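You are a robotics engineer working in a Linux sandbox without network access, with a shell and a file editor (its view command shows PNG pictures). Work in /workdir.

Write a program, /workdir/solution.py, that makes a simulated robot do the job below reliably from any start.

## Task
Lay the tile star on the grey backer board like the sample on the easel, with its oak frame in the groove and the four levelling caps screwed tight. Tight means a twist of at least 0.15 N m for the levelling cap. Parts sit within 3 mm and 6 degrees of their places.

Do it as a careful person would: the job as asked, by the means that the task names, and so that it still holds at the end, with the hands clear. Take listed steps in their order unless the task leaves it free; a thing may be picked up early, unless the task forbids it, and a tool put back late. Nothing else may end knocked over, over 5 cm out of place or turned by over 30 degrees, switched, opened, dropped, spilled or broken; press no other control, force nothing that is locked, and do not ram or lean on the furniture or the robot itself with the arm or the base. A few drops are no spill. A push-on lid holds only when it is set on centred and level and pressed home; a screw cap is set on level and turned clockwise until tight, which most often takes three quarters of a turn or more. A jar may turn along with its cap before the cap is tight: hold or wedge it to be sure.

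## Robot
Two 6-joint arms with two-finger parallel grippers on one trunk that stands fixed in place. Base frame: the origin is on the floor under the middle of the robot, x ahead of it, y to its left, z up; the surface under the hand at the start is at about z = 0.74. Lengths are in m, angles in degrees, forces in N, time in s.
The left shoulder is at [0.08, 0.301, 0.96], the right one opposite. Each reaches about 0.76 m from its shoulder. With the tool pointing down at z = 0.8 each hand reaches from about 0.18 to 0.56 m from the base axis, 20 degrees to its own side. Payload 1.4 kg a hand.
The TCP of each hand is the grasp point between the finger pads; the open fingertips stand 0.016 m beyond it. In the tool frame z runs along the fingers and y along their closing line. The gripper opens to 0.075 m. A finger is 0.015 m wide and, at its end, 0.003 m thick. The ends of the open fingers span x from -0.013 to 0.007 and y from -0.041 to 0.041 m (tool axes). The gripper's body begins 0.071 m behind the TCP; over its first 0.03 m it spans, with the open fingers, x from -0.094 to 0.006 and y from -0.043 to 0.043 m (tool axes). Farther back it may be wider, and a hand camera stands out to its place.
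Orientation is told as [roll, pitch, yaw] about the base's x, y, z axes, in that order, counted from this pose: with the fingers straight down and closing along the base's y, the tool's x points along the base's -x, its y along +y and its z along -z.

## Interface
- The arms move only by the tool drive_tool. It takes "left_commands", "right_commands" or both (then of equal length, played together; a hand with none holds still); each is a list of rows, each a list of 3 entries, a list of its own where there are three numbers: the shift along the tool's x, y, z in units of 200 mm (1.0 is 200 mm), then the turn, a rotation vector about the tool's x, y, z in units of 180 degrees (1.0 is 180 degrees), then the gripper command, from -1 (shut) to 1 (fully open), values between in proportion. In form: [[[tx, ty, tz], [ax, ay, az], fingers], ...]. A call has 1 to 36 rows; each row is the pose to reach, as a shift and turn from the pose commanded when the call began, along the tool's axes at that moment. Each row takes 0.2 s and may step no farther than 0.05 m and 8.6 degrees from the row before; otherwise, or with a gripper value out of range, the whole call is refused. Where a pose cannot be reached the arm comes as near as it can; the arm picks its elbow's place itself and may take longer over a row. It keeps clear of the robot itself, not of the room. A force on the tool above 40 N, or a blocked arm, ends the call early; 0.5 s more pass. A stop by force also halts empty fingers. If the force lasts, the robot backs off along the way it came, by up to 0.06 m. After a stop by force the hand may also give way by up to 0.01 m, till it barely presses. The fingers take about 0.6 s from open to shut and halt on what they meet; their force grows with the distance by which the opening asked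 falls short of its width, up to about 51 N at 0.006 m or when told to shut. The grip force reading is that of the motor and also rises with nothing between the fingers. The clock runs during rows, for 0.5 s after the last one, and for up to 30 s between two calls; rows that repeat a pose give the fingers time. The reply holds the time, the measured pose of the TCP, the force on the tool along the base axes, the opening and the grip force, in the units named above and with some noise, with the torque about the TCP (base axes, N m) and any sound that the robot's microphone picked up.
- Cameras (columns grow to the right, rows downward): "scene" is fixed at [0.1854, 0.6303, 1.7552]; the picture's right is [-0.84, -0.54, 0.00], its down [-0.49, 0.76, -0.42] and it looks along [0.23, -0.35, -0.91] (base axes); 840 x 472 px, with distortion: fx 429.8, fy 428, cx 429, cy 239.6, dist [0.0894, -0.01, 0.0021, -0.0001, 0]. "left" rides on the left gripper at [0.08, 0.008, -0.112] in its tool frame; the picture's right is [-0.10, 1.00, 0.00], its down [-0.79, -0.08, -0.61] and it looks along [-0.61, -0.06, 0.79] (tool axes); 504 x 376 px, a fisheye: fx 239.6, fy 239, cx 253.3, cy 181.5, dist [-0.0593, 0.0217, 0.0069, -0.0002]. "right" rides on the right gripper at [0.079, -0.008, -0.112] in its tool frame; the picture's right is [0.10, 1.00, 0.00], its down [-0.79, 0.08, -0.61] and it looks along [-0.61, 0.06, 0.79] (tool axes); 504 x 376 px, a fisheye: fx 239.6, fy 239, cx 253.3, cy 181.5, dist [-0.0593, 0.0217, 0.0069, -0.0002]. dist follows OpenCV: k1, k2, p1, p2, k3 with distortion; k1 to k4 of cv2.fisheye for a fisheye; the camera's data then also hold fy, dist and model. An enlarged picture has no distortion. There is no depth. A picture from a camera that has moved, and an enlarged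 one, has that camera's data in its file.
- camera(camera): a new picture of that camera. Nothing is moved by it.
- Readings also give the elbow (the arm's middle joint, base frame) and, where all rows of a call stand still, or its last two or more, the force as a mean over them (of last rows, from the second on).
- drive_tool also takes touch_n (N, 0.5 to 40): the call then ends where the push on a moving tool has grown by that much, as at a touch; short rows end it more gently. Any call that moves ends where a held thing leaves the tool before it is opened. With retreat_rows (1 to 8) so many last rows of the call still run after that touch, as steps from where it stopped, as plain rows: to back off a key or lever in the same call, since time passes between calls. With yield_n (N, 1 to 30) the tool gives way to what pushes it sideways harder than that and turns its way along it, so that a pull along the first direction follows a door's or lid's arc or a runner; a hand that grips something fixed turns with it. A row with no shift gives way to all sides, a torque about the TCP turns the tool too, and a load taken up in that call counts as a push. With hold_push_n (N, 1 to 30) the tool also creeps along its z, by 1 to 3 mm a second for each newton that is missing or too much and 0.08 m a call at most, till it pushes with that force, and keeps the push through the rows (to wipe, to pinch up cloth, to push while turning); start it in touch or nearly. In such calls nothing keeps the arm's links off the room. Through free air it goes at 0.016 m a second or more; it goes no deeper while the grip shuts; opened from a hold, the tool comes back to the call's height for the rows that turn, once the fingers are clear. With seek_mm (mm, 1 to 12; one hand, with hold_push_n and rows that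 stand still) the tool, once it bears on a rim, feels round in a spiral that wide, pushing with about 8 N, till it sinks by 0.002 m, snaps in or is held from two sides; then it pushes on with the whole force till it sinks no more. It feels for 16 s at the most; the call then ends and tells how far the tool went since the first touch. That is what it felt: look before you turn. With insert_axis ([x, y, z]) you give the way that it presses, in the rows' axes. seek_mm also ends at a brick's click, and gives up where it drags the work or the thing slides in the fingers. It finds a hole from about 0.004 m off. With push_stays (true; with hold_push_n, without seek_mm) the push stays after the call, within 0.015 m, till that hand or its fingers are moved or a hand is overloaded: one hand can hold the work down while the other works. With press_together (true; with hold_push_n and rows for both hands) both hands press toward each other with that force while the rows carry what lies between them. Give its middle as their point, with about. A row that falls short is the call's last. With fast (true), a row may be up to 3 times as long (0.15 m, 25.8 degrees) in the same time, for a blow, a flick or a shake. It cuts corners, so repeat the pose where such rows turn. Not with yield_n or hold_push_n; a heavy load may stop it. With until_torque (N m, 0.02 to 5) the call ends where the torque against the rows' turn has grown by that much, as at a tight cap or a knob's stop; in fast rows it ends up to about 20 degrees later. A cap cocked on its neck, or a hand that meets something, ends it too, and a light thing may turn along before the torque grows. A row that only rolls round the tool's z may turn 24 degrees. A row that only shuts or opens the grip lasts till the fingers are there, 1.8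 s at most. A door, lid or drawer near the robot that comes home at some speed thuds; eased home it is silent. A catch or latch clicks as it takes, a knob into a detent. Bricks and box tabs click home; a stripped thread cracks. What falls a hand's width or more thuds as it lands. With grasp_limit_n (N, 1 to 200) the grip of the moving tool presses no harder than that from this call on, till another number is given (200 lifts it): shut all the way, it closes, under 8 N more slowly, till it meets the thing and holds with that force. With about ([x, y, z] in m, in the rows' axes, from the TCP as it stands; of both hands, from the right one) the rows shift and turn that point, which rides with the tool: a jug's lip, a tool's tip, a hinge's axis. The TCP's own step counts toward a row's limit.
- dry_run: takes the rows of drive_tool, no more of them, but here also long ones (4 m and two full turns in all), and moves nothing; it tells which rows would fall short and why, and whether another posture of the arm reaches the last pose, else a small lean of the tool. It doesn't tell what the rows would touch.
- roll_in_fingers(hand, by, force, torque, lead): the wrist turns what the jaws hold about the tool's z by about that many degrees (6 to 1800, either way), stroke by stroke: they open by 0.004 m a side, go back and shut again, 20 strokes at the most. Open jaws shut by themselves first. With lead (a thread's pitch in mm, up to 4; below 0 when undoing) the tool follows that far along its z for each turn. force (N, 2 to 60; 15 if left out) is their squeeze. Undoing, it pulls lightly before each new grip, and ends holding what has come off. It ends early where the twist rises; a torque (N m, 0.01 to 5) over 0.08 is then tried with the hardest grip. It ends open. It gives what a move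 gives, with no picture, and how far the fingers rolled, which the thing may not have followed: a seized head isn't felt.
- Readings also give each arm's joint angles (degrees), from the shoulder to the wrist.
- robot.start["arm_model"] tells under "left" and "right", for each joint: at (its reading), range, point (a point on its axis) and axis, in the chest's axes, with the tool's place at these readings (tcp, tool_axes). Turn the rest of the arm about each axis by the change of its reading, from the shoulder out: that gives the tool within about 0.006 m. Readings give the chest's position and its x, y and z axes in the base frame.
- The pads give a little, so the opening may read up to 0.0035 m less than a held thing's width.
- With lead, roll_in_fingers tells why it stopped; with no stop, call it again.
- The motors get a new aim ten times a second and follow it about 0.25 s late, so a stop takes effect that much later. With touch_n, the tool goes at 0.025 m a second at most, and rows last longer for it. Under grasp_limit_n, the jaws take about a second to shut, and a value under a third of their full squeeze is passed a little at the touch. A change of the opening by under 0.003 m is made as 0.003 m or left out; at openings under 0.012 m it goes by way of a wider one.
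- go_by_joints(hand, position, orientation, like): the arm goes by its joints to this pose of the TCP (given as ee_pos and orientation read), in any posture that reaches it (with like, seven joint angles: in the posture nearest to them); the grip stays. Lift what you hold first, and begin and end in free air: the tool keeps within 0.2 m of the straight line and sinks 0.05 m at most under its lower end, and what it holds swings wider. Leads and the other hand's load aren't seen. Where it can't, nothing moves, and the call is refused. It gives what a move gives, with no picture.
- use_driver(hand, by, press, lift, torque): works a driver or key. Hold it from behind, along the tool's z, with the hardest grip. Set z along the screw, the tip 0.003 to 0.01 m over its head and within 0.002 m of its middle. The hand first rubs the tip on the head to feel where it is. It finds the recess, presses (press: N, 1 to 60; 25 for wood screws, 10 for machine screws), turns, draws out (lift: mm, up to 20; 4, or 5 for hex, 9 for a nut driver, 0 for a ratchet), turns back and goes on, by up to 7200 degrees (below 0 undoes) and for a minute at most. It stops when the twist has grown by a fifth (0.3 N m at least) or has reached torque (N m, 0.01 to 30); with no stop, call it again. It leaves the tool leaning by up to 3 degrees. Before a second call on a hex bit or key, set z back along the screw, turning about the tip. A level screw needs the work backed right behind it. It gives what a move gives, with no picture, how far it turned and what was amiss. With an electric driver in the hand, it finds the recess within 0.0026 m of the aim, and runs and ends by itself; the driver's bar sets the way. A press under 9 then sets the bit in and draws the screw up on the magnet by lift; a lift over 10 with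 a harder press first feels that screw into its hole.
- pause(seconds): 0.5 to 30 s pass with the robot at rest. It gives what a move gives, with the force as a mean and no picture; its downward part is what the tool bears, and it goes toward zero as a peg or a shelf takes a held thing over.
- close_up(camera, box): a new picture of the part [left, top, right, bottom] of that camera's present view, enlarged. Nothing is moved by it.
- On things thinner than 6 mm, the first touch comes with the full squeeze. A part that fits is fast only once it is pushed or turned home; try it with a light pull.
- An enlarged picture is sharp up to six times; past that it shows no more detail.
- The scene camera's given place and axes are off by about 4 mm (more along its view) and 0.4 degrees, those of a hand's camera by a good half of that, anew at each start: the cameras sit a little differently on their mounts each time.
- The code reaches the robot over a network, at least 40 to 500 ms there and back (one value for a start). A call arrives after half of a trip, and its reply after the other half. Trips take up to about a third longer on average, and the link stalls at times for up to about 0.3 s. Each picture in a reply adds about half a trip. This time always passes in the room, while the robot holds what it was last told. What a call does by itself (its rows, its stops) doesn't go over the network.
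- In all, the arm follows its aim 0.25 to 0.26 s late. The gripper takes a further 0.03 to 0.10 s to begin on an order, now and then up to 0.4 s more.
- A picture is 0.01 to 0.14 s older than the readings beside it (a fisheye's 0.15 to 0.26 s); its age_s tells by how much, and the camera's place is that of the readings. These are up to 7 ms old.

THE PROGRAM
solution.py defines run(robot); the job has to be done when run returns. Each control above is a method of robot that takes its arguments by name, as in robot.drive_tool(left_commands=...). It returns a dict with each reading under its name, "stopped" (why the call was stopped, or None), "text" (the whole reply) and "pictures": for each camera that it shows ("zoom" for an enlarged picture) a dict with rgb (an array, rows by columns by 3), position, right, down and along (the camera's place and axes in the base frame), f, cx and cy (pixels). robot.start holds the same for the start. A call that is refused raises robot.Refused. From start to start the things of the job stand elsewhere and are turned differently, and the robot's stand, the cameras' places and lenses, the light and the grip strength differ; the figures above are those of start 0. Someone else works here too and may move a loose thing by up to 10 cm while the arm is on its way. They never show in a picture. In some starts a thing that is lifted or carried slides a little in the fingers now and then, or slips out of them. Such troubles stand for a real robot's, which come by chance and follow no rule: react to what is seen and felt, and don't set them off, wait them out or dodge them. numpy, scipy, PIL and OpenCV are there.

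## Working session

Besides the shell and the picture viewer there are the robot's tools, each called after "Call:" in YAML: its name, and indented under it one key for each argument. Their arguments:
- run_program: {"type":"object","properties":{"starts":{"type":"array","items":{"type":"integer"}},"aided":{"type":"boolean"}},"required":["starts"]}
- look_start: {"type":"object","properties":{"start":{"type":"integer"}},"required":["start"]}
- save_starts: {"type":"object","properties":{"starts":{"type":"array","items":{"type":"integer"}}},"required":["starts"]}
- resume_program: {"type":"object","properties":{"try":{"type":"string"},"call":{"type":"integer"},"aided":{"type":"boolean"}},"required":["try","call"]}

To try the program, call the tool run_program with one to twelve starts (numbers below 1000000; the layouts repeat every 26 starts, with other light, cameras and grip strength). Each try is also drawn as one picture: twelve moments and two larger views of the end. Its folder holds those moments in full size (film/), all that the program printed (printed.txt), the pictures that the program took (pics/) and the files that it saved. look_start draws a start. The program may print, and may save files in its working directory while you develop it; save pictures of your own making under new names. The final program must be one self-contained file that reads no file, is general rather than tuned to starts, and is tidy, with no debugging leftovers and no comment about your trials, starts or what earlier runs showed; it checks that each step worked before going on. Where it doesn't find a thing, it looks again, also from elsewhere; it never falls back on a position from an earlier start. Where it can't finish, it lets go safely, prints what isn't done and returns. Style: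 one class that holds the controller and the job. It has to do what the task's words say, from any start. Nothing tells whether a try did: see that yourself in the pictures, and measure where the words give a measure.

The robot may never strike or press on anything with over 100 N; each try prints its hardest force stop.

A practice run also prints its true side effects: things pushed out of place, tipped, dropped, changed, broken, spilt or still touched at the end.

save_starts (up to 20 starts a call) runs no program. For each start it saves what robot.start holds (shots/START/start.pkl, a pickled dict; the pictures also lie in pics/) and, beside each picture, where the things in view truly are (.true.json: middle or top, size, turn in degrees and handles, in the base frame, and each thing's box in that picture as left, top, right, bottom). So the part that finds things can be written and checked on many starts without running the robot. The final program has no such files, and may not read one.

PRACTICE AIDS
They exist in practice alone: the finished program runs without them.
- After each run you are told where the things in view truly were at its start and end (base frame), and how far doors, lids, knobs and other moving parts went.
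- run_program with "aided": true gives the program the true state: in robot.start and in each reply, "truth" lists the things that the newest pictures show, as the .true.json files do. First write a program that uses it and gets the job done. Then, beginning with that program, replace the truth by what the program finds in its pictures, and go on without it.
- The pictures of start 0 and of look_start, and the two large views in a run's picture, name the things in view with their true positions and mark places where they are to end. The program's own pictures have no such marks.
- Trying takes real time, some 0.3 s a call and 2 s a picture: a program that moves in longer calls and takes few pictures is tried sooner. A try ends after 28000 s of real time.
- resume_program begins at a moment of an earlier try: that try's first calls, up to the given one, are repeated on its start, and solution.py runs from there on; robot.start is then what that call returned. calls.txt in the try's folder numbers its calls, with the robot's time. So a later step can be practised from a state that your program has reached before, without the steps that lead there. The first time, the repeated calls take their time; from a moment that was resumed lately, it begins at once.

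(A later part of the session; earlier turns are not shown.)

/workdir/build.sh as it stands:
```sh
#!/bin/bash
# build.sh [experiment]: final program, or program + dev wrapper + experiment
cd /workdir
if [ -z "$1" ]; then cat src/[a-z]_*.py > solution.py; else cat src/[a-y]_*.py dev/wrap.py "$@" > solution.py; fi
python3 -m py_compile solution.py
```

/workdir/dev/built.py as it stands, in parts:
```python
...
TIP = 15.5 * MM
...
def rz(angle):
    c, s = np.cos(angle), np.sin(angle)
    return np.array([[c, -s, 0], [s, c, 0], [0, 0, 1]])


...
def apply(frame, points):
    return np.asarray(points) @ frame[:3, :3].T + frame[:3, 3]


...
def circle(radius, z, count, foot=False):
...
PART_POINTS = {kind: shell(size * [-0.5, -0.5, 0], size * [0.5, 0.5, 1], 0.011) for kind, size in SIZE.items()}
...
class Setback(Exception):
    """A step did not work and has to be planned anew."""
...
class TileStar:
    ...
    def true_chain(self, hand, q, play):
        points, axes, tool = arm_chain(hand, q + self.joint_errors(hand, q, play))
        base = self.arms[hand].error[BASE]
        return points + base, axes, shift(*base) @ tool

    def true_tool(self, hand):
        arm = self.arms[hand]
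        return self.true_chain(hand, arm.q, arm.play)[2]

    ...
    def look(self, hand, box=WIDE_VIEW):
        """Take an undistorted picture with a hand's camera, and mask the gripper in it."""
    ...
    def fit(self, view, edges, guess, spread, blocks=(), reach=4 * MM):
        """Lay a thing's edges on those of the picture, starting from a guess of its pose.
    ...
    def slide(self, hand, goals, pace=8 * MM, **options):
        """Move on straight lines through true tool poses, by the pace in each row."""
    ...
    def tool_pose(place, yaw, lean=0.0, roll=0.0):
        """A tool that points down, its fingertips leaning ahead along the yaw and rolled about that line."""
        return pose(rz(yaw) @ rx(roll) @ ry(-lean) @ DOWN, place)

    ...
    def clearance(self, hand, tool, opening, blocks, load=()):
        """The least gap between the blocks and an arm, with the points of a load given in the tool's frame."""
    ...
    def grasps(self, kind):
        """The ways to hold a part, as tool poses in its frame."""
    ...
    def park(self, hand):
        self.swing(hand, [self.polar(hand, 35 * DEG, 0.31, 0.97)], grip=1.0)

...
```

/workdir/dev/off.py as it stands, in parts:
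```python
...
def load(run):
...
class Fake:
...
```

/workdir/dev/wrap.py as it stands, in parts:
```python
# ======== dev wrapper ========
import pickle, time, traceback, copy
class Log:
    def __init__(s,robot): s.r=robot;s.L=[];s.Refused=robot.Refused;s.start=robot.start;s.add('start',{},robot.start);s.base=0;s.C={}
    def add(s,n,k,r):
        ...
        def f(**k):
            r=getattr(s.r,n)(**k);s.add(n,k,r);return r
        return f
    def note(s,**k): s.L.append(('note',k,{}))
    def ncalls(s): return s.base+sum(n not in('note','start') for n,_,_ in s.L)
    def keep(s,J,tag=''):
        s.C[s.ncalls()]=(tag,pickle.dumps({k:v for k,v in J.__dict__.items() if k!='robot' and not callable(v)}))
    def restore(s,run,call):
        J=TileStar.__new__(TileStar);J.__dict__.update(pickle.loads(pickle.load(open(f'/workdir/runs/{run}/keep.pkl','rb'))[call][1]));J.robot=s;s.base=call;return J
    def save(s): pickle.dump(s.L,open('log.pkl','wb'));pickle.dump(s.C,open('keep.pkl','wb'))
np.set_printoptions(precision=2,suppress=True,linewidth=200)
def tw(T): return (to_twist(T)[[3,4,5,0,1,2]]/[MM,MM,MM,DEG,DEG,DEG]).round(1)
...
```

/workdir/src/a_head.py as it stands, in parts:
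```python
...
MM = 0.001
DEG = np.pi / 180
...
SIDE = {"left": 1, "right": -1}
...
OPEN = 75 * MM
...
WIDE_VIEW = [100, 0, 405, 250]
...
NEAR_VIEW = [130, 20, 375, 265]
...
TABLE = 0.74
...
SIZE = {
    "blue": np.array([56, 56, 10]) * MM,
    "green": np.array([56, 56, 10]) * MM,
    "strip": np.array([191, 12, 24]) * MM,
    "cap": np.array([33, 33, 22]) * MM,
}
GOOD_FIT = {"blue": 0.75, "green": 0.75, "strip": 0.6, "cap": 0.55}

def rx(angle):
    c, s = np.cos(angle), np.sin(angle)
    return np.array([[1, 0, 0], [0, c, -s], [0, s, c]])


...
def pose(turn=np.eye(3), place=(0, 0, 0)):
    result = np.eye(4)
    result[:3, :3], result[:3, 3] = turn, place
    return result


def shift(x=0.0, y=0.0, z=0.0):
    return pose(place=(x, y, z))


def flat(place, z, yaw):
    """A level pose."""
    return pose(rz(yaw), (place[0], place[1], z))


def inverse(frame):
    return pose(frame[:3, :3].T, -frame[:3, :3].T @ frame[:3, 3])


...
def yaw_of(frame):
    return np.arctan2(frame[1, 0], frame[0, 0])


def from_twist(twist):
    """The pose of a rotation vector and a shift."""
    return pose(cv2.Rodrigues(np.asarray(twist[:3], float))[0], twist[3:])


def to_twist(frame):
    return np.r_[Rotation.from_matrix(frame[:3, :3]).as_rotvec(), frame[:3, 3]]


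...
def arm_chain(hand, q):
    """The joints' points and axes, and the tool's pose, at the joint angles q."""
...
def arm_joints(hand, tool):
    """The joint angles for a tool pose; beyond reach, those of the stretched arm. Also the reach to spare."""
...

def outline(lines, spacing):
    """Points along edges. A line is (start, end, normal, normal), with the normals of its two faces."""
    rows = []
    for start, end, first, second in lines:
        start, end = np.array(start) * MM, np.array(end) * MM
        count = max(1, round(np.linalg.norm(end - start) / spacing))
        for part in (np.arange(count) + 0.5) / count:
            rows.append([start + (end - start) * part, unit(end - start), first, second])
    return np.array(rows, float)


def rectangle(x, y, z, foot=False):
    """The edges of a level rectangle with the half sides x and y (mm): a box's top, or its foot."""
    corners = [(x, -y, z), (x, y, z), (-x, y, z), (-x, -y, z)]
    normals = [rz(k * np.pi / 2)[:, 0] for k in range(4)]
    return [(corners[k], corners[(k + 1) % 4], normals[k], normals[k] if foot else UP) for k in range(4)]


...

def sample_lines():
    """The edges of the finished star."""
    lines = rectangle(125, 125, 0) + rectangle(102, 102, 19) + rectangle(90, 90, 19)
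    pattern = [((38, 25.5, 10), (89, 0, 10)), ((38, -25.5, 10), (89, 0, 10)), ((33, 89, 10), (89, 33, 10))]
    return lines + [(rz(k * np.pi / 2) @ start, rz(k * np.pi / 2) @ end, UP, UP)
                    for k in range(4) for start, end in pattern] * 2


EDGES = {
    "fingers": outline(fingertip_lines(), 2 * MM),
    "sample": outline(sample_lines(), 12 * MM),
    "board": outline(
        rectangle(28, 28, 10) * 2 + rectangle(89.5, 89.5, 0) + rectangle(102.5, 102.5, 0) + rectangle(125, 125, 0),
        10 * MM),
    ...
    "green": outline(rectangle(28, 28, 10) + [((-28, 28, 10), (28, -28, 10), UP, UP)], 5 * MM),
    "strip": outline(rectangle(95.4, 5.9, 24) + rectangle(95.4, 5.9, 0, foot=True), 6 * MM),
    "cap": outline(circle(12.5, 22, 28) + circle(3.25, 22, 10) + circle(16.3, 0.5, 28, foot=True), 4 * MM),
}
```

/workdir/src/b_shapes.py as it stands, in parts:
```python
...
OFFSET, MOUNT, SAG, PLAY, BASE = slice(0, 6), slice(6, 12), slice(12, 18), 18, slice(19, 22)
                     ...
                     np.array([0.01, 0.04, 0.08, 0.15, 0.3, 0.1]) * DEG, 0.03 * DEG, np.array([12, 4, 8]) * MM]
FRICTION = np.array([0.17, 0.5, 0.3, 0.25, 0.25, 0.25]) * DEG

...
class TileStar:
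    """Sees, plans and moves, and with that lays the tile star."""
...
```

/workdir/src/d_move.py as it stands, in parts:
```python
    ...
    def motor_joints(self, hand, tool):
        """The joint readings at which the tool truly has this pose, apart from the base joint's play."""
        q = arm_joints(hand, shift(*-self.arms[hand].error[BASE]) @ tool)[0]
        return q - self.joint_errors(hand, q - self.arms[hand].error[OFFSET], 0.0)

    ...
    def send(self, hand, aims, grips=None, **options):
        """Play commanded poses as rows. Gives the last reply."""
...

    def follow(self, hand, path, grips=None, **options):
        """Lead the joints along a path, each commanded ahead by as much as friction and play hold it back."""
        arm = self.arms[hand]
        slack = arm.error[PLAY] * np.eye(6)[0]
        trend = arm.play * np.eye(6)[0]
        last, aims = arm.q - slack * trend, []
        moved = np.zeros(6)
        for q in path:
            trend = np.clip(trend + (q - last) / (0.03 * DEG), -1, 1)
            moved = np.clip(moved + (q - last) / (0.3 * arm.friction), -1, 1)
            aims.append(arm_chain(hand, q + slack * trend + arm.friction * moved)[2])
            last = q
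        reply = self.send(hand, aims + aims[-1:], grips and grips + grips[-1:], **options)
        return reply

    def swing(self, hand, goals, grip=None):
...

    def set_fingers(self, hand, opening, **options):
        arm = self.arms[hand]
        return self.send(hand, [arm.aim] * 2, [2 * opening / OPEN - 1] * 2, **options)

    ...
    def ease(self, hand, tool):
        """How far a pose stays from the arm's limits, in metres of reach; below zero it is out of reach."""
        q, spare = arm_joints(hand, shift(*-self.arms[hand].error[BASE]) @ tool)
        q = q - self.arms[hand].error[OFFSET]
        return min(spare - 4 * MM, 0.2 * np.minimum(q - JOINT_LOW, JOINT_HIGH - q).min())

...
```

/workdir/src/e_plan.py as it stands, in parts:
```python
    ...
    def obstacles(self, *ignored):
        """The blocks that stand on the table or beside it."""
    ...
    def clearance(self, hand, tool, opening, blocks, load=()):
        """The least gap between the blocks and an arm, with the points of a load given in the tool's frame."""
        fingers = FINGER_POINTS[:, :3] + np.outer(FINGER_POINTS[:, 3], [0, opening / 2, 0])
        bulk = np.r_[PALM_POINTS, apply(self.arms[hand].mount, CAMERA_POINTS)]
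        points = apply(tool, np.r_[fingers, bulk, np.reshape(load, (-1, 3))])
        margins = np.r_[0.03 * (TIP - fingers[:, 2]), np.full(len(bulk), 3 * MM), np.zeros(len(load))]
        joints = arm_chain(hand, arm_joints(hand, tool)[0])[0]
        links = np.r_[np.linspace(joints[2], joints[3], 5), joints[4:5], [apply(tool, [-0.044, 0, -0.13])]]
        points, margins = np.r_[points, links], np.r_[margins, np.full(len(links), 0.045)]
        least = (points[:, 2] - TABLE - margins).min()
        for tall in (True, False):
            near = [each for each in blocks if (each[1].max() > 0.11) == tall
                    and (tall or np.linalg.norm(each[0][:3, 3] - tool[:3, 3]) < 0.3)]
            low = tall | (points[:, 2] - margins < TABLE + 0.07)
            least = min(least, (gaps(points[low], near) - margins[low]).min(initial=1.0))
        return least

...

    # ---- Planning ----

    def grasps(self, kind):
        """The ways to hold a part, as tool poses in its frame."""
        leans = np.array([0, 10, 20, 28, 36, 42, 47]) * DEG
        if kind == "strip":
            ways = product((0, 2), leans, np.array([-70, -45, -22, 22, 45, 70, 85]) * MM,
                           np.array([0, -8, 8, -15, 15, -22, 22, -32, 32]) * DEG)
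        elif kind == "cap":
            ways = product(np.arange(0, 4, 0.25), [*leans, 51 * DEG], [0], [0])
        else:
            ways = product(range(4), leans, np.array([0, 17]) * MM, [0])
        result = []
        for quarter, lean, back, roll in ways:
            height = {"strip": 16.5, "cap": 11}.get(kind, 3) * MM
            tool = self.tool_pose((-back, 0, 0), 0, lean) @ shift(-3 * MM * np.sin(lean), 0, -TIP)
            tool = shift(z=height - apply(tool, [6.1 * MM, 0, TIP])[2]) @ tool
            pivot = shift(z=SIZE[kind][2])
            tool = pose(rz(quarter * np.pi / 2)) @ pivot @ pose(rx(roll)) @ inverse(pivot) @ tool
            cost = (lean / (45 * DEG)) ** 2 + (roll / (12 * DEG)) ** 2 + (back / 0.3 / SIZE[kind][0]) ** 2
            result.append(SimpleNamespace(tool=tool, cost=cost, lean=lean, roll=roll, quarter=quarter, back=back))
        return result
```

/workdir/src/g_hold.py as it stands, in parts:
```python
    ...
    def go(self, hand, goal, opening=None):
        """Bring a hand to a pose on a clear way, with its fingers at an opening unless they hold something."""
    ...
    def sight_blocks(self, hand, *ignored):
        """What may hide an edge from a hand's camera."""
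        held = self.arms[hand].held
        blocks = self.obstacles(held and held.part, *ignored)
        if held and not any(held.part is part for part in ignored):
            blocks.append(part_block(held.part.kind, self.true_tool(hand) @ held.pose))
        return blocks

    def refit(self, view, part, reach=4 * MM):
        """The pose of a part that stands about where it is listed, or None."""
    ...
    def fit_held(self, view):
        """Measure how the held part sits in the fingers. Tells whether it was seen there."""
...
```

View /workdir/v/a.png

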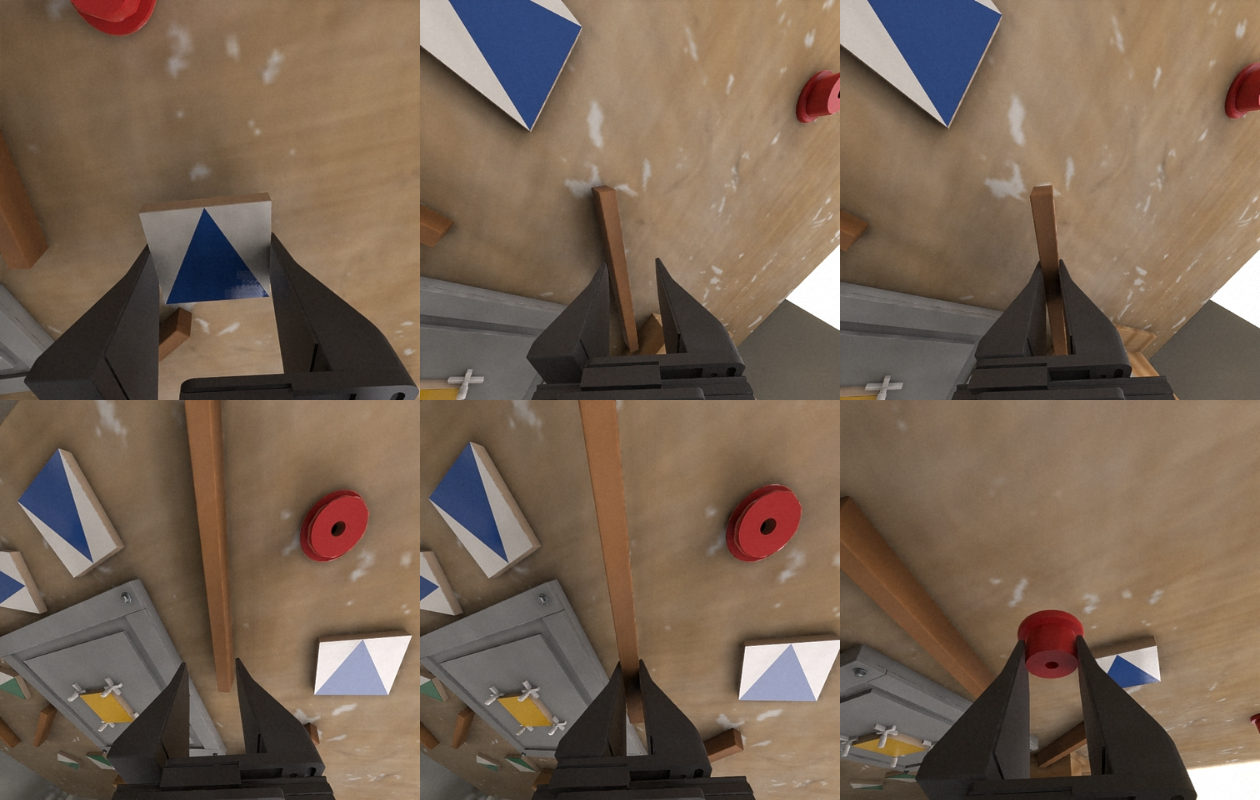

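```bash
cd /workdir
python3 - <<'EOF'
s=open('/workdir/dev/wrap.py').read()
s=s.replace("s.base=0;s.C={}","s.base=0;s.C={};s.S=[]")
s=s.replace("    def keep(s,J,tag=''):\n        s.C[s.ncalls()]=(tag,pickle.dumps({k:v for k,v in J.__dict__.items() if k!='robot' and not callable(v)}))","    def state(s,J): return pickle.dumps({k:([] if k=='sightings' else v) for k,v in J.__dict__.items() if k not in('robot','last') and not callable(v)})\n    def keep(s,J,tag=''): s.C[s.ncalls()]=(tag,s.state(J))")
s=s.replace("pickle.dump(s.C,open('keep.pkl','wb'))","pickle.dump(s.C,open('keep.pkl','wb'));pickle.dump(s.S,open('snaps.pkl','wb'))")
s=s.replace("np.set_printoptions","""_look=TileStar.look
def _logged_look(J,hand,box=WIDE_VIEW):
    v=_look(J,hand,box);rb=J.robot;rb.S.append((rb.ncalls(),sys._getframe(1).f_code.co_name,hand,rb.L[-1][2]['pictures']['zoom'],rb.state(J)));return v
TileStar.look=_logged_look
np.set_printoptions""").replace("import pickle,","import sys, pickle,")
open('/workdir/dev/wrap.py','w').write(s)
s=open('/workdir/dev/off.py').read()
s+='''
def snaps(run):
    run=f'/workdir/runs/{run}';S=pickle.load(open(run+'/snaps.pkl','rb'))
    fs=sorted(glob.glob(run+'/pics/*zoom.png'),key=lambda f:int(f.split('/')[-1].split('_')[0]))[-len(S):]
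    def get(k):
        n,fn,hand,p,st=S[k];J=TileStar.__new__(TileStar);J.__dict__.update(pickle.loads(st));J.robot=Fake([(0,0,0)]);J.robot.next=dict(p,file=fs[k]);v=J.look(hand);v.file=fs[k];v.call=n;v.fn=fn;return J,v
    return get,[(s[0],s[1]) for s in S]
def grid(ims,cols=3,w=420,name='v/a.png'):
    ims=[cv2.resize(im,(w,w),interpolation=cv2.INTER_AREA) for im in ims];ims+=[ims[0]*0]*(-len(ims)%cols)
    cv2.imwrite('/workdir/'+name,np.vstack([np.hstack(ims[k:k+cols]) for k in range(0,len(ims),cols)]))
'''
open('/workdir/dev/off.py','w').write(s)
s=open('/workdir/src/a_head.py').read()
a=s.index('    "strip": outline(');b=s.index('    "cap": outline(')
s=s[:a]+'    "strip": outline(strip_lines(), 6 * MM, 6),\n'+s[b:]
s=s.replace('''def outline(lines, spacing):
''','''def outline(lines, spacing, fewest=1):
''').replace("count = max(1, round(","count = max(fewest, round(")
s=s.replace('''def sample_lines():''','''def strip_lines(x=95.4, y=5.9, z=24):
    uprights = [((a * x, b * y, 0), (a * x, b * y, z), (a, 0, 0), (0, b, 0)) for a, b in product((1, -1), repeat=2)]
    return rectangle(x, y, z) + rectangle(x, y, 0, foot=True) + uprights


def sample_lines():''')
open('/workdir/src/a_head.py','w').write(s)
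s=open('/workdir/src/b_shapes.py').read()
s=s.replace("FRICTION = ","STIFFNESS = np.array([80, 80, 80, 20, 10, 10])\nFRICTION = ")
open('/workdir/src/b_shapes.py','w').write(s)
s=open('/workdir/src/d_move.py').read()
s=s.replace('''    def follow(self, hand, path, grips=None, **options):
        """Lead the joints along a path, each commanded ahead by as much as friction and play hold it back."""''','''    def follow(self, hand, path, grips=None, springs=None, **options):
        """Lead the joints along a path, each commanded ahead by as much as friction and play hold it back.

        With springs, the joints are commanded farther by those angles, so that the tool presses.
        """''')
s=s.replace("for q in path:\n","for q, spring in zip(path, springs or [0] * len(path)):\n").replace("q + slack * trend + arm.friction * moved)[2])","q + slack * trend + arm.friction * moved + spring)[2])")
s=s.replace('''        reply = self.send(hand, aims + aims[-1:], grips and grips + grips[-1:], **options)
        return reply
''','''        return self.send(hand, aims + aims[-1:], grips and grips + grips[-1:], **options)
''')
s=s.replace('''    def set_fingers(''','''    def spring(self, hand, q, point, force, torque=0.0):
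        """How far the joints must be commanded past q to exert a force at a point, and a torque about the vertical."""
        points, axes, _ = self.true_chain(hand, q, 0.0)
        return (np.cross(axes, point - points) @ force + axes[:, 2] * torque) / STIFFNESS

    def bear(self, hand, grip, steps, **options):
        """Lead a point of the hand through steps of (pose, force to exert, rows). The grip is the tool's pose in it."""
        path, springs = [], []
        last, before = self.true_tool(hand) @ inverse(grip), np.zeros(3)
        for goal, force, rows in steps:
            step = to_twist(inverse(last) @ goal)
            for share in np.arange(1, rows + 1) / rows:
                frame = last @ from_twist(step * share)
                path.append(self.motor_joints(hand, frame @ grip))
                springs.append(self.spring(hand, path[-1], frame[:3, 3], before + (force - before) * share))
            last, before = goal, force
        return self.follow(hand, path, springs=springs, **options)

    def relax(self, hand):
        """Command the pose that the arm has got to, so that it stops pressing."""
        return self.send(hand, [arm_chain(hand, self.arms[hand].q)[2]] * 2)

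    def set_fingers(''')
open('/workdir/src/d_move.py','w').write(s)
EOF
cat > t16.py <<'EOF'
from dev.off import *
def st(run,call=58):
    J=TileStar.__new__(TileStar);J.__dict__.update(pickle.loads(pickle.load(open(f'/workdir/runs/{run}/keep.pkl','rb'))[call][1]));return J
J=st('012_start11');J.parts=[];J.easel=None
for a in J.arms.values(): a.error[BASE]=[.008,0,0]
for bx,by in product((465,515,565),(10,-40,-90)):
    J.board=flat((bx*MM,by*MM),.757,0);out=[]
    for slot in J.slots:
        G=[g for g in J.grasps(slot.kind) if g.roll==0];best=None
        for tilt in ([0,4,8,10,12,14,16,18,20,22,24,26,28] if slot.kind=='strip' else [0]):
            S=J.board@slot.frame@shift(0,.006 if tilt else 0,0)@pose(rx(-tilt*DEG))@shift(0,-.006 if tilt else 0,0)
            ok=[(g.cost,h,g) for g in G for h in SIDE if J.ease(h,S@g.tool)>0]
            if ok: c,h,g=min(ok,key=lambda o:o[0]);best=f'{h[0]}{g.quarter:.0f}/{g.lean/DEG:.0f}'+(f'/t{tilt}b{g.back*1e3:.0f}' if slot.kind=='strip' else '');break
        out.append(best)
    print(bx,by,*out)
EOF
python3 t16.py
```

```text
465 10 l1/0 l0/0 l1/0 r1/0 l1/0 l0/0 l1/0 r0/0 l2/28/t0b22 l2/0/t0b-22 l0/0/t0b-22 r0/0/t0b-22 l0/0 l0/0 l0/0 r0/0
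465 -40 r3/0 l2/0 l1/0 r0/0 l1/0 r0/0 r1/0 r0/0 r0/28/t0b22 l2/0/t0b-22 l0/0/t0b-22 r0/0/t0b-22 l1/0 r0/0 l0/0 r0/0
465 -90 r1/0 r0/0 r1/0 r0/0 r3/0 r0/0 r1/0 r0/0 r2/0/t0b-22 l2/0/t0b22 r0/0/t0b-22 r0/0/t0b-22 r1/0 r0/0 r1/0 r0/0
515 10 l0/28 l0/0 l1/0 r0/0 l0/20 l0/0 r2/0 r1/20 l2/47/t4b22 l2/0/t0b22 l0/0/t0b-22 r0/0/t0b22 l1/0 l0/0 l0/0 r1/20
515 -40 r0/28 l0/0 r2/0 r0/0 l0/28 l2/0 r1/0 r1/20 r0/42/t4b22 l2/0/t0b22 l0/0/t0b22 r0/0/t0b22 r0/20 r0/0 r1/0 r0/0
515 -90 r0/20 r2/0 r1/0 r0/0 r0/28 r0/0 r1/0 r0/0 r0/36/t4b22 l2/10/t0b22 r0/0/t0b-22 r0/0/t0b22 r2/0 r0/0 r1/0 r0/0
565 10 l0/36 l3/20 l3/0 r1/20 l0/28 l0/0 r1/0 r1/36 l2/47/t14b70 l2/10/t0b22 l0/0/t0b22 r0/10/t0b22 l0/28 l0/0 r1/0 r1/28
565 -40 r0/36 l3/28 r1/0 r0/0 l0/36 l0/0 r1/0 r1/28 r0/47/t14b45 l2/20/t0b-22 r0/0/t0b-22 r0/10/t0b22 r0/28 r0/20 r1/0 r1/28
565 -90 r0/28 r3/20 r1/0 r0/0 r0/36 r0/10 r1/0 r1/28 r0/42/t14b22 l2/20/t0b22 r0/0/t0b-22 r0/10/t0b22 r0/28 r0/0 r1/0 r1/20
```

```bash
cd /workdir && cat >> t16.py <<'EOF'
print()
def grasp(quarter,lean,back):
    tool = J.tool_pose((-back, 0, 0), 0, lean) @ shift(-3 * MM * np.sin(lean), 0, -TIP)
    return pose(rz(quarter*np.pi/2))@shift(z=.0165 - apply(tool, [6.1 * MM, 0, TIP])[2]) @ tool
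for bx,by in ((565,10),(565,-40),(565,-90),(515,-40)):
  J.board=flat((bx*MM,by*MM),.757,0);slot=J.slots[8]
  for lean in (30,42,47,52):
    o=[]
    for back in (0,22,45,70):
        t=[]
        for sh in (-.008,.008,.02):
            for a in J.arms.values(): a.error[BASE]=[sh,0,0]
            for tilt in np.arange(-5,30,1):
                S=J.board@slot.frame@shift(0,.006,0)@pose(rx(-tilt*DEG))@shift(0,-.006,0)
                if max(J.ease(h,S@grasp(q,lean*DEG,back*MM)) for h,q in(('left',2),('right',0)))>-.003: break
            t.append(int(tilt))
        o.append(t)
    print(bx,by,lean,o)
for lean in (47,50,53): print(lean,J.clearance('left',flat((.5,.3),.74,0)@grasp(0,lean*DEG,.05),.03,[]))
EOF
python3 t16.py | tail -19
```

```text
565 10 30 [[25, 21, 19], [23, 19, 17], [21, 18, 15], [20, 16, 14]]
565 10 42 [[22, 18, 15], [20, 16, 13], [19, 15, 12], [18, 14, 11]]
565 10 47 [[21, 16, 13], [19, 15, 12], [18, 14, 11], [17, 14, 11]]
565 10 52 [[20, 15, 12], [19, 14, 11], [18, 14, 11], [17, 13, 10]]
565 -40 30 [[23, 20, 17], [22, 18, 16], [20, 17, 14], [19, 15, 13]]
565 -40 42 [[20, 17, 14], [19, 15, 13], [18, 14, 12], [17, 14, 11]]
565 -40 47 [[19, 15, 13], [18, 14, 12], [18, 14, 11], [17, 13, 10]]
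565 -40 52 [[19, 15, 11], [18, 14, 11], [17, 13, 10], [17, 13, 10]]
565 -90 30 [[20, 16, 14], [19, 15, 13], [18, 14, 12], [17, 14, 11]]
565 -90 42 [[18, 14, 11], [17, 14, 11], [17, 13, 10], [17, 13, 10]]
565 -90 47 [[17, 14, 11], [17, 13, 10], [17, 13, 10], [17, 13, 10]]
565 -90 52 [[17, 13, 10], [17, 13, 10], [17, 13, 10], [17, 13, 11]]
515 -40 30 [[12, 9, 6], [11, 7, 5], [9, 6, 3], [8, 5, 2]]
515 -40 42 [[9, 5, 2], [7, 4, 1], [7, 3, 0], [6, 2, 0]]
515 -40 47 [[7, 3, 0], [6, 2, 0], [6, 2, -1], [5, 1, -1]]
515 -40 52 [[6, 2, -1], [5, 1, -2], [5, 1, -2], [5, 1, -2]]
47 0.01642686462983811
50 0.01642339555568817
53 0.009011221090565739
```

```bash
cd /workdir && python3 - <<'EOF'
s=open('src/e_plan.py').read()
s=s[:s.index("    # ---- Planning ----")]
s=s.replace("least = (points[:, 2] - TABLE - margins).min()","least = (points[:, 2] - TABLE - margins + 5 * MM * (np.arange(len(points)) < len(fingers))).min()")
s+='''    # ---- Planning ----

    def grasps(self, kind):
        """The ways to hold a part: the tool's pose in its frame as it is taken, and once it hangs in the fingers."""
        leans = np.array([0, 10, 20, 28, 36, 42, 47]) * DEG
        if kind == "strip":
            ways = product((0, 2), [*leans, 50 * DEG], np.array([-70, -45, -22, 22, 45, 70, 85]) * MM,
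                           np.array([0, -12, 12, -24, 24, -36, 36]) * DEG)
        elif kind == "cap":
            ways = product(np.arange(0, 4, 0.25), [*leans, 50 * DEG], [0], [0])
        else:
            ways = product(range(4), leans, np.array([0, 17]) * MM, [0])
        result = []
        for quarter, lean, back, roll in ways:
            tool = self.tool_pose((-back, 0, 0), 0, lean) @ shift(-3 * MM * np.sin(lean), 0, -TIP)
            tool = shift(z=GRIP_HEIGHT[kind] - apply(tool, [6.1 * MM, 0, TIP])[2]) @ tool
            turn = pose(rz(quarter * np.pi / 2))
            result.append(SimpleNamespace(
                tool=turn @ turned(rx(roll), SIZE[kind] * [0, 0, 0.75]) @ tool, grip=turn @ tool,
                way=(quarter, lean, back),
                cost=(lean / (45 * DEG)) ** 2 + (roll / (12 * DEG)) ** 2 + (back / 0.3 / SIZE[kind][0]) ** 2))
        return result

    def strain(self, hand, tools, opening, blocks):
        """What it costs to bring a hand to these poses: more near the limits, and infinite where it cannot be done."""
        ease = min(self.ease(hand, tool) for tool in tools)
        if ease < 0 or any(tool[1, 3] * SIDE[hand] < -0.2 for tool in tools):
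            return np.inf
        room = min(self.clearance(hand, tool, opening, blocks) for tool in tools)
        return np.inf if room < 1 * MM else 1.5 * np.exp(-ease / 0.015) + 4 * np.exp(-room / 0.0025)

    def table_strain(self, hand, kind, tool, blocks):
        """The cost of taking or leaving a part on the table, and the opening that suits."""
        tools = [shift(z=rise) @ tool for rise in (0, 0.015, HOVER)]
        cost = self.strain(hand, tools, OPENING[kind], blocks)
        narrow = OPENING[kind] - 9 * MM
        return min((cost, OPENING[kind]), (0.5 + self.strain(hand, tools, narrow, blocks), narrow)) if cost > 0.5 \\
            else (cost, OPENING[kind])

    def filled(self, kind, quarter):
        return any(slot.part and (slot.kind, slot.quarter) == (kind, quarter % 4) for slot in self.slots)

    def seating(self, slot, grip, tilt):
        """The steps that bring a held part home: its pose and the force on it in the slot's frame, and the rows."""
        if slot.kind == "strip":
            return self.strip_seating(slot, tilt)
        if slot.kind == "cap":
            return [(shift(z=0.027), np.zeros(3), 0), (shift(z=0.012), np.zeros(3), 4), (shift(), np.zeros(3), 4)]
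        return self.tile_seating(slot, grip)

    def tile_seating(self, slot, grip):
        """Set a tile down short of the spacers and slide it up to them; one between two spacers goes in edge first."""
        x, y, z = np.eye(3)
        outward = x if slot.kind == "blue" else x + y
        closing = np.round(np.abs(grip[:3, 1])) * outward
        pinched = closing * (slot.kind == "blue" or self.filled("blue", slot.quarter + round(closing[0])))
        inward = pinched - outward
        fence = sum((rz(k * np.pi / 2)[:, 0] for k in range(1 if slot.kind == "blue" else 2)
                     if self.filled("strip", slot.quarter + k)), np.zeros(3))
        short, home = (3.5 * outward - 2.5 * fence) * MM, (2.5 * pinched + 0.6 * inward) * MM
        entry = shift(*short) @ (shift(y=2.5 * MM) @ turned(rx(4.5 * DEG), -0.028 * y) if slot.kind == "blue" else shift())
        steps = [(shift(z=0.028) @ entry, 0 * z, 0), (shift(z=0.007) @ entry, 0 * z, 5)]
        if fence.any():
            dipped = entry @ turned(Rotation.from_rotvec(np.cross(z, fence) * 11 * DEG).as_matrix(), 0.028 * fence)
            steps = [(shift(*(rise * z + out * fence) * MM) @ dipped, 0 * z, rows)
                     for rise, out, rows in ((27, -4.5, 0), (13, -4.5, 4), (13, 1.5, 3), (3, 1, 4))]
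        steps.append((entry, -1.0 * z, 4))
        if slot.kind == "blue":
            steps += [(shift(y=-3.1 * MM) @ entry, -1.5 * z - 2.5 * y, 5), (shift(*short - 0.6 * MM * y), -2 * z - 2 * y, 4)]
        return steps + [(shift(*home), -1.5 * z + 3 * inward, 5), (shift(*home), -1.5 * z + 0.5 * inward, 2)]

    def strip_seating(self, slot, tilt):
        """Dip a strip's inner edge into the groove, slide it up to the tiles, which squares them, and press it home."""
        x, y, z = np.eye(3)
        tilted = turned(rx(-tilt), 0.006 * y)
        upright = tilted if slot.quarter == 0 and tilt > STRIP_TILTS[0] else shift()
        along = (-1.5 if self.filled("strip", slot.quarter - 1) else -3) * MM
        rest = (5 - 6 * np.sin(tilt)) * MM
        steps = [(shift(along, -6 * MM, 0.03) @ tilted, 0 * z, 0)]
        if self.filled("strip", slot.quarter - 1):
            steps = [(shift(3.5 * MM, -6 * MM, rise) @ tilted, 0 * z, rows) for rise, rows in ((0.03, 0), (0.016, 4))]
        return steps + [
            (shift(along, -6 * MM, 0.012) @ tilted, 0 * z, 4), (shift(along, -6 * MM, rest) @ tilted, -1.0 * z, 4),
            (shift(along, 0, 3 * MM) @ tilted, -1.5 * z + 4 * y, 6), (shift(along) @ tilted, -4 * z + 2 * y, 4),
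            (shift(along) @ upright, -4 * z - 1.5 * y, 5), (upright, -1.5 * z + 3.5 * x, 5), (upright, -2 * z, 2)]

    def slot_strain(self, hand, slot, grip, blocks):
        """The cost of seating a part that is held so, and the tilt that it takes."""
        frame = self.board @ slot.frame
        tilts = [0.0]
        if slot.kind == "strip":
            tilts = STRIP_TILTS[:2] if slot.quarter or self.filled("blue", 0) else STRIP_TILTS
        best = (np.inf, None)
        for tilt in tilts:
            if self.ease(hand, frame @ pose(rx(-tilt)) @ grip) < -5 * MM:
                continue
            steps = self.seating(slot, grip, tilt)
            tools = [frame @ step @ grip for step, _, _ in steps[:-2] + steps[-1:]]
            cost = (tilt / (12 * DEG)) ** 2 + self.strain(hand, tools, SIZE[slot.kind][1] if slot.kind != "cap" else 0.035, blocks)
            best = min(best, (cost, tilt), key=lambda option: option[0])
        return best

    def endings(self, slots, grasps):
        """For each hand and way of holding, the slot that is easiest to fill so."""
        blocks, result = self.obstacles(), {}
        for hand, grasp in product(SIDE, {grasp.way: grasp for grasp in grasps}.values()):
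            options = [(*self.slot_strain(hand, slot, grasp.grip, blocks), slot) for slot in slots]
            cost, tilt, slot = min(options, key=lambda option: option[0])
            if cost < np.inf:
                result[hand, grasp.way] = SimpleNamespace(hand=hand, grip=grasp.grip, cost=cost + grasp.cost / 2,
                                                          slot=slot, tilt=tilt, way=grasp.way)
        return result

    def beginnings(self, part, grasps):
        """The ways to pick a part up, cheapest first."""
        blocks, result = self.obstacles(part), []
        for hand, grasp in product(SIDE, grasps):
            cost, opening = self.table_strain(hand, part.kind, part.pose @ grasp.tool, blocks)
            if cost < np.inf:
                result.append(SimpleNamespace(hand=hand, part=part, grasp=grasp, opening=opening,
                                              cost=cost + grasp.cost / 2))
        return sorted(result, key=lambda start: start.cost)
'''
open('src/e_plan.py','w').write(s)
s=open('src/a_head.py').read()
s=s.replace("GOOD_FIT =",'''GRIP_HEIGHT = {"blue": 3 * MM, "green": 3 * MM, "strip": 17 * MM, "cap": 11 * MM}
OPENING = {"blue": OPEN, "green": OPEN, "strip": 34 * MM, "cap": 50 * MM}
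STRIP_TILTS = np.array([5, 8, 11, 14, 17, 20]) * DEG
HOVER = 35 * MM
GOOD_FIT =''')
s=s.replace("def flat(",'''def turned(turn, pivot):
    """A turn about a point."""
    return pose(turn, pivot - turn @ pivot)


def flat(''')
open('src/a_head.py','w').write(s)
s=open('src/g_hold.py').read()
s+='''
    def fit_board(self, view):
        """The board's pose as this view shows it."""
        guess = self.board
        for reach in (3 * MM, 1.5 * MM):
            found = self.fit(view, EDGES["board"], guess, [0.2 * DEG] * 3 + [1.5 * MM] * 3,
                             self.sight_blocks(view.hand), reach)
            guess = found.pose
        self.last = found
        return guess if found.score > 0.6 else self.board

    def look_at(self, hand, kind):
        return self.look(hand, WIDE_VIEW if kind == "strip" else NEAR_VIEW)

    def pick(self, start):
        """Take a part from the table and lift it."""
        hand, part, grasp = start.hand, start.part, start.grasp
        arm = self.arms[hand]
        self.go(hand, shift(z=HOVER) @ part.pose @ grasp.tool, start.opening)
        seen = self.refit(self.look_at(hand, part.kind), part)
        if seen is None:
            raise Setback("the part is not where it was")
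        part.pose = flat(seen[:2, 3], TABLE, yaw_of(seen))
        self.slide(hand, [shift(z=0.012) @ seen @ grasp.tool], pace=6 * MM)
        self.slide(hand, [seen @ grasp.tool], pace=3 * MM)
        self.set_fingers(hand, 0.0)
        tool = self.true_tool(hand)
        off = inverse(seen @ grasp.tool) @ tool
        arm.held = SimpleNamespace(part=part, pose=shift(-off[0, 3], 0, -off[2, 3]) @ inverse(grasp.grip))
        self.slide(hand, [shift(z=HOVER) @ seen @ grasp.grip], pace=6 * MM)
        if not self.fit_held(self.look_at(hand, part.kind)):
            raise Setback("the part is not in the fingers")

    def let_go(self, hand, opening):
        arm = self.arms[hand]
        arm.held.part.pose = self.true_tool(hand) @ arm.held.pose
        self.set_fingers(hand, opening)
        arm.held = None
        self.slide(hand, [shift(z=0.012) @ self.true_tool(hand), shift(z=HOVER) @ self.true_tool(hand)], pace=5 * MM)

    def seat(self, hand, slot, tilt):
        """Bring the held part home in its slot, and let go."""
        arm = self.arms[hand]
        held, part = arm.held, arm.held.part
        hover = self.seating(slot, inverse(held.pose), tilt)[0][0]
        self.go(hand, self.board @ slot.frame @ hover @ inverse(held.pose))
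        for attempt in range(4):
            view = self.look_at(hand, part.kind)
            if not self.fit_held(view):
                raise Setback("the part is not in the fingers")
            frame, grip = self.fit_board(view) @ slot.frame, inverse(held.pose)
            steps = [(frame @ step, frame[:3, :3] @ force, rows) for step, force, rows in self.seating(slot, grip, tilt)]
            self.robot.say('board', tw(inverse(self.board @ slot.frame) @ frame), round(self.last.score, 2))
            self.slide(hand, [steps[0][0] @ grip], pace=4 * MM)
            self.bear(hand, grip, steps[1:])
            miss = inverse(steps[-1][0]) @ self.true_tool(hand) @ held.pose
            self.robot.say('miss', tw(miss))
            if apply(miss, PART_POINTS[part.kind][PART_POINTS[part.kind][:, 2] == 0])[:, 2].max() < 2.7 * MM:
                break
            self.slide(hand, [steps[0][0] @ grip], pace=5 * MM)
        else:
            raise Setback("the part does not go home")
        self.let_go(hand, SIZE[part.kind][1] + (4 if part.kind != "strip" else 10) * MM)
        slot.part, part.placed = part, True
        seen = self.refit(self.look_at(hand, part.kind), part)
        self.robot.say('end', seen is not None and tw(inverse(frame) @ seen), round(self.last.score, 2))
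        if seen is not None:
            part.pose = self.board @ slot.frame @ inverse(frame) @ seen
'''
open('src/g_hold.py','w').write(s)
s=open('dev/wrap.py').read()
s=s.replace("    def note(s","    def say(s,*a): print(s.ncalls(),*a)\n    def note(s")
s=s.replace("np.set_printoptions","""_follow=TileStar.follow
def _logged_follow(J,hand,path,grips=None,springs=None,**k):
    a=J.arms[hand];q0=a.q;c0=arm_joints(hand,a.aim)[0];r=_follow(J,hand,path,grips,springs,**k)
    if not springs and a.in_sync: J.robot.note(tag='follow',hand=hand,q0=q0,c0=c0,path=np.array(path),cmd=arm_joints(hand,a.aim)[0],q=a.q,held=a.held and a.held.part.kind)
    if not a.in_sync: J.robot.say('STOP',r['stopped'],r['text'][:200])
    return r
TileStar.follow=_logged_follow
np.set_printoptions""")
open('dev/wrap.py','w').write(s)
EOF
cat > dev/e9.py <<'EOF'
def main(rb):
    J=rb.restore('012_start12',58);busy=None
    for kind,qs in [('blue',None)]*4+[('green',None)]*4:
        G=J.grasps(kind);slots=[s for s in J.slots if s.kind==kind and not s.part];t0=time.time()
        E=J.endings(slots,G)
        P=[(b.cost+E[b.hand,b.grasp.way].cost,b,E[b.hand,b.grasp.way]) for p in J.parts if p.kind==kind and not p.placed for b in J.beginnings(p,G) if (b.hand,b.grasp.way) in E]
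        if not P: print('no plan',kind,len(E));continue
        c,b,e=min(P,key=lambda p:p[0]);rb.say(kind,b.hand,e.slot.quarter,np.array(e.way)*[1,1/DEG,1e3],round(c,1),round(time.time()-t0,1))
        if busy and busy!=b.hand: J.park(busy)
        busy=b.hand
        J.pick(b);J.seat(b.hand,e.slot,e.tilt);rb.keep(J)
EOF
./build.sh dev/e9.py
```

```text
(no output)
```

Call:
resume_program:
  try: "012_start12"
  call: 58

```text
start 12: the program ran to its end; ended at 347 s after 108 calls; force stops 0; side effects: none; picture: runs/014_start12/film.png
truly, at the start (base frame, m): blue and white tile middle [0.291, 0.056, 0.745], turned -86.0 degrees; green and white tile middle [0.311, -0.224, 0.745], turned -71.0 degrees; oak frame strip middle [0.592, 0.126, 0.752], turned 129.0 degrees; blue and white tile middle [0.332, 0.424, 0.745], turned -14.0 degrees; green and white tile middle [0.648, -0.356, 0.745], turned -51.0 degrees; oak frame strip middle [0.513, -0.273, 0.752], turned 120.0 degrees; blue and white tile middle [0.298, -0.056, 0.745], turned -24.0 degrees; green and white tile middle [0.638, -0.224, 0.745], turned 93.0 degrees; oak frame strip middle [0.365, 0.151, 0.752], turned 166.0 degrees; blue and white tile middle [0.459, 0.238, 0.745], turned 83.0 degrees; green and white tile middle [0.401, -0.238, 0.745], turned -38.0 degrees; oak frame strip middle [0.489, -0.437, 0.752], turned -30.0 degrees; levelling cap middle [0.356, 0.224, 0.751], turned -63.0 degrees; levelling cap middle [0.362, -0.562, 0.751], turned 163.0 degrees; levelling cap middle [0.664, 0.356, 0.751], turned -34.0 degrees; levelling cap middle [0.309, -0.331, 0.751], turned 146.0 degrees
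truly, at the end (base frame, m): blue and white tile middle [0.529, -0.04, 0.761], turned -90.0 degrees; green and white tile middle [0.405, -0.106, 0.761], turned -180.0 degrees; oak frame strip middle [0.592, 0.126, 0.752], turned 129.0 degrees; blue and white tile middle [0.465, 0.026, 0.761], turned 0.0 degrees; green and white tile middle [0.526, -0.105, 0.761], turned -90.0 degrees; oak frame strip middle [0.513, -0.273, 0.752], turned 120.0 degrees; blue and white tile middle [0.464, -0.106, 0.761], turned 179.0 degrees; green and white tile middle [0.638, -0.224, 0.745], turned 93.0 degrees; oak frame strip middle [0.365, 0.151, 0.752], turned 166.0 degrees; blue and white tile middle [0.4, -0.04, 0.761], turned 90.0 degrees; green and white tile middle [0.399, 0.02, 0.761], turned 90.0 degrees; oak frame strip middle [0.489, -0.437, 0.752], turned -30.0 degrees; levelling cap middle [0.356, 0.224, 0.751], turned -63.0 degrees; levelling cap middle [0.362, -0.562, 0.751], turned 163.0 degrees; levelling cap middle [0.664, 0.356, 0.751], turned -34.0 degrees; levelling cap middle [0.309, -0.331, 0.751], turned 146.0 degrees
58 blue right 3 [1. 0. 0.] 1.4 3.8
67 board [-1.   0.2 -0.4 -0.2  0.   0. ] 0.9
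69 miss [-0.6 -2.   0.4 -0.6  0.1  0.1]
72 end [ 3.3 -1.1  0.2  0.2 -0.  -0.2] 0.96
72 blue left 2 [ 1. 10.  0.] 1.5 2.7
82 board [ 0.4  0.9  0.2  0.1 -0.1 -0.1] 0.87
84 miss [ 1.1 -1.8  0.4 -0.3 -0.4  0.2]
87 end [ 4.1 -0.4  0.4 -0.1  0.1 -0.3] 0.91
87 blue left 1 [ 3. 20.  0.] 1.6 1.8
96 board [-0.2  0.2 -0.3  0.  -0.1  0.1] 0.93
98 miss [ 2.1 -0.2  0.3 -0.  -0.3  0.3]
101 end [ 4.6 -0.3  0.  -0.   0.1  0.3] 0.97
101 blue right 0 [ 1. 20.  0.] 2.3 1.1
111 board [ 0.4  0.3 -0.5  0.1  0.5 -0. ] 0.91
113 miss [ 2.3 -6.9  3.8 -1.1 -0.2 -0.8]
115 board [0.7 0.7 0.  0.3 0.3 0. ] 0.91
117 miss [ 0.2 -4.2  2.9 -1.2 -0.2 -0.5]
119 board [0.8 0.7 0.3 0.3 0.4 0. ] 0.92
121 miss [-0.6  0.9 -1.3  0.   0.1 -0. ]
124 end [ 2.6  0.4 -0.7 -0.3 -0.4  0. ] 0.98
124 green right 2 [2. 0. 0.] 1.4 2.3
133 board [ 0.6 -0.4  0.  -0.  -0.1  0. ] 0.91
135 miss [-0.4  2.2 -0.6  0.2 -0.3  0.3]
138 end [-0.8  4.7  0.2  0.   0.1  0.6] 0.93
138 green right 1 [ 0. 10.  0.] 1.4 1.6
147 board [ 0.   0.7  1.8 -0.  -0.2  0.1] 0.89
149 miss [ 0.2  2.3 -0.3  0.1  0.2  0.3]
152 end [ 0.6  5.1 -0.1  0.   0.2 -0. ] 0.96
152 green right 3 [ 1. 36.  0.] 2.3 1.0
161 board [-0.8 -1.7 -0.4 -0.4  0.1  0. ] 0.92
163 miss [ 1.6 -0.4 -0.7  0.  -0.  -0.1]
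166 end [ 3.8  1.  -0.9  0.4 -0.1  0.1] 0.96
no plan green 24
```

```bash
cd /workdir && cat > t17.py <<'EOF'
from dev.off import *
from dev.plot import *
np.set_printoptions(precision=2)
N=[a for r in sys.argv[1:] for n,a,_ in pickle.load(open(f'runs/{r}/log.pkl','rb')) if n=='note' and a.get('tag')=='follow']
print(len(N))
im=np.full((600,1200,3),255,np.uint8)
for j in range(6):
    ox,oy=200+400*(j%3),150+300*(j//3);cv2.line(im,(ox-190,oy),(ox+190,oy),(200,200,200));cv2.line(im,(ox,oy-140),(ox,oy+140),(200,200,200))
    for k in(-1,-.5,.5,1): cv2.line(im,(ox-190,oy+int(k*130)),(ox+190,oy+int(k*130)),(235,235,235))
    cv2.putText(im,f'j{j+1}',(ox-180,oy-120),0,.6,(0,0,0))
    for a in N:
        P=np.r_[[a['q0']],a['path']][:,j];d=(P[-1]-P[max(len(P)-5,0)])/DEG;x=np.arcsinh(d/.2)*35;y=(a['cmd'][j]-a['q'][j])/DEG
        cv2.circle(im,(int(ox+x),int(oy-y*130)),3,(0,0,255) if a['hand']=='left' else (255,0,0),-1 if a['held'] else 1)
cv2.imwrite('v/a.png',im)
for h in SIDE:
    E=np.array([(arm_chain(h,a['q'])[2]-arm_chain(h,a['path'][-1])[2])[:3,3]@rz(a['q'][0]) for a in N if a['hand']==h])/MM;print(h,E.mean(0),E.std(0),np.abs(E).max(0))
EOF
python3 t17.py 014_start12
```

```text
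55
left [-1.04 -0.74 -0.94] [1.18 1.42 1.11] [3.13 3.05 2.8 ]
right [-0.9  -0.1  -1.97] [1.32 1.09 2.09] [4.1  2.56 6.67]
```

View /workdir/v/a.png

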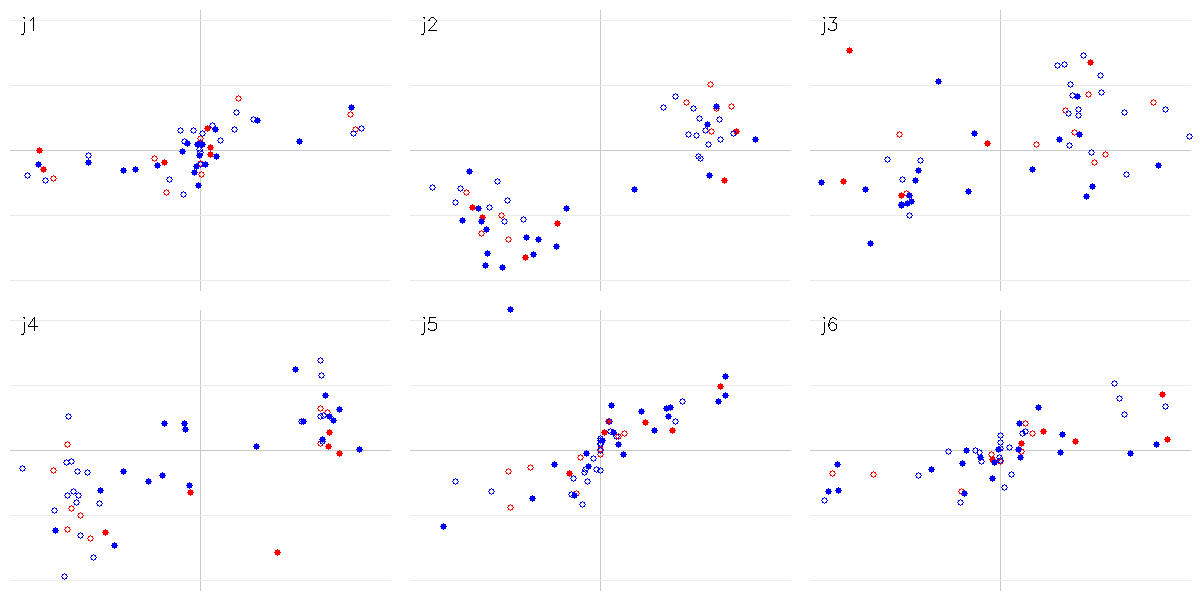

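```bash
cd /workdir && cat >> t17.py <<'EOF'
for h in SIDE:
  for held in (0,1):
    for name,f in(('down',lambda d:d[2]<-.004 and np.hypot(*d[:2])<.006),('up',lambda d:d[2]>.004 and np.hypot(*d[:2])<.006),('swing',lambda d:np.hypot(*d[:2])>.02),('small',lambda d:np.abs(d).max()<.004)):
        E=np.array([(arm_chain(h,a['q'])[2]-arm_chain(h,a['path'][-1])[2])[:3,3]@rz(a['q'][0]) for a in N if a['hand']==h and bool(a['held'])==held and f((arm_chain(h,a['path'][-1])[2]-arm_chain(h,a['q0'])[2])[:3,3])])/MM
        if len(E): print(h,held,name,len(E),E.mean(0),E.std(0))
EOF
python3 t17.py 014_start12 | tail -n +4
```

```text
left 0 down 4 [-2.35 -0.64 -1.46] [0.75 0.76 0.46]
left 0 up 2 [ 0.55 -1.27  0.07] [0.41 0.84 0.21]
left 0 swing 3 [-0.96  0.13 -1.06] [0.59 0.85 1.49]
left 1 up 2 [-1.35  1.51 -0.35] [0.13 0.27 0.23]
left 1 swing 2 [-1.09 -2.58 -2.14] [0.58 0.46 0.67]
left 1 small 2 [ 0.23 -2.12 -0.14] [0.73 0.34 0.95]
right 0 down 10 [-1.16  0.5  -1.82] [0.66 0.52 0.96]
right 0 up 5 [ 0.92 -0.12  0.59] [0.39 0.79 0.51]
right 0 swing 6 [-0.81 -0.12 -1.34] [1.2  1.2  2.08]
right 1 up 9 [-0.79 -0.81 -2.36] [1.12 0.58 2.48]
right 1 swing 5 [-1.76 -0.03 -3.36] [1.24 1.7  1.22]
right 1 small 4 [-1.37  0.47 -3.41] [1.75 0.68 2.01]
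```

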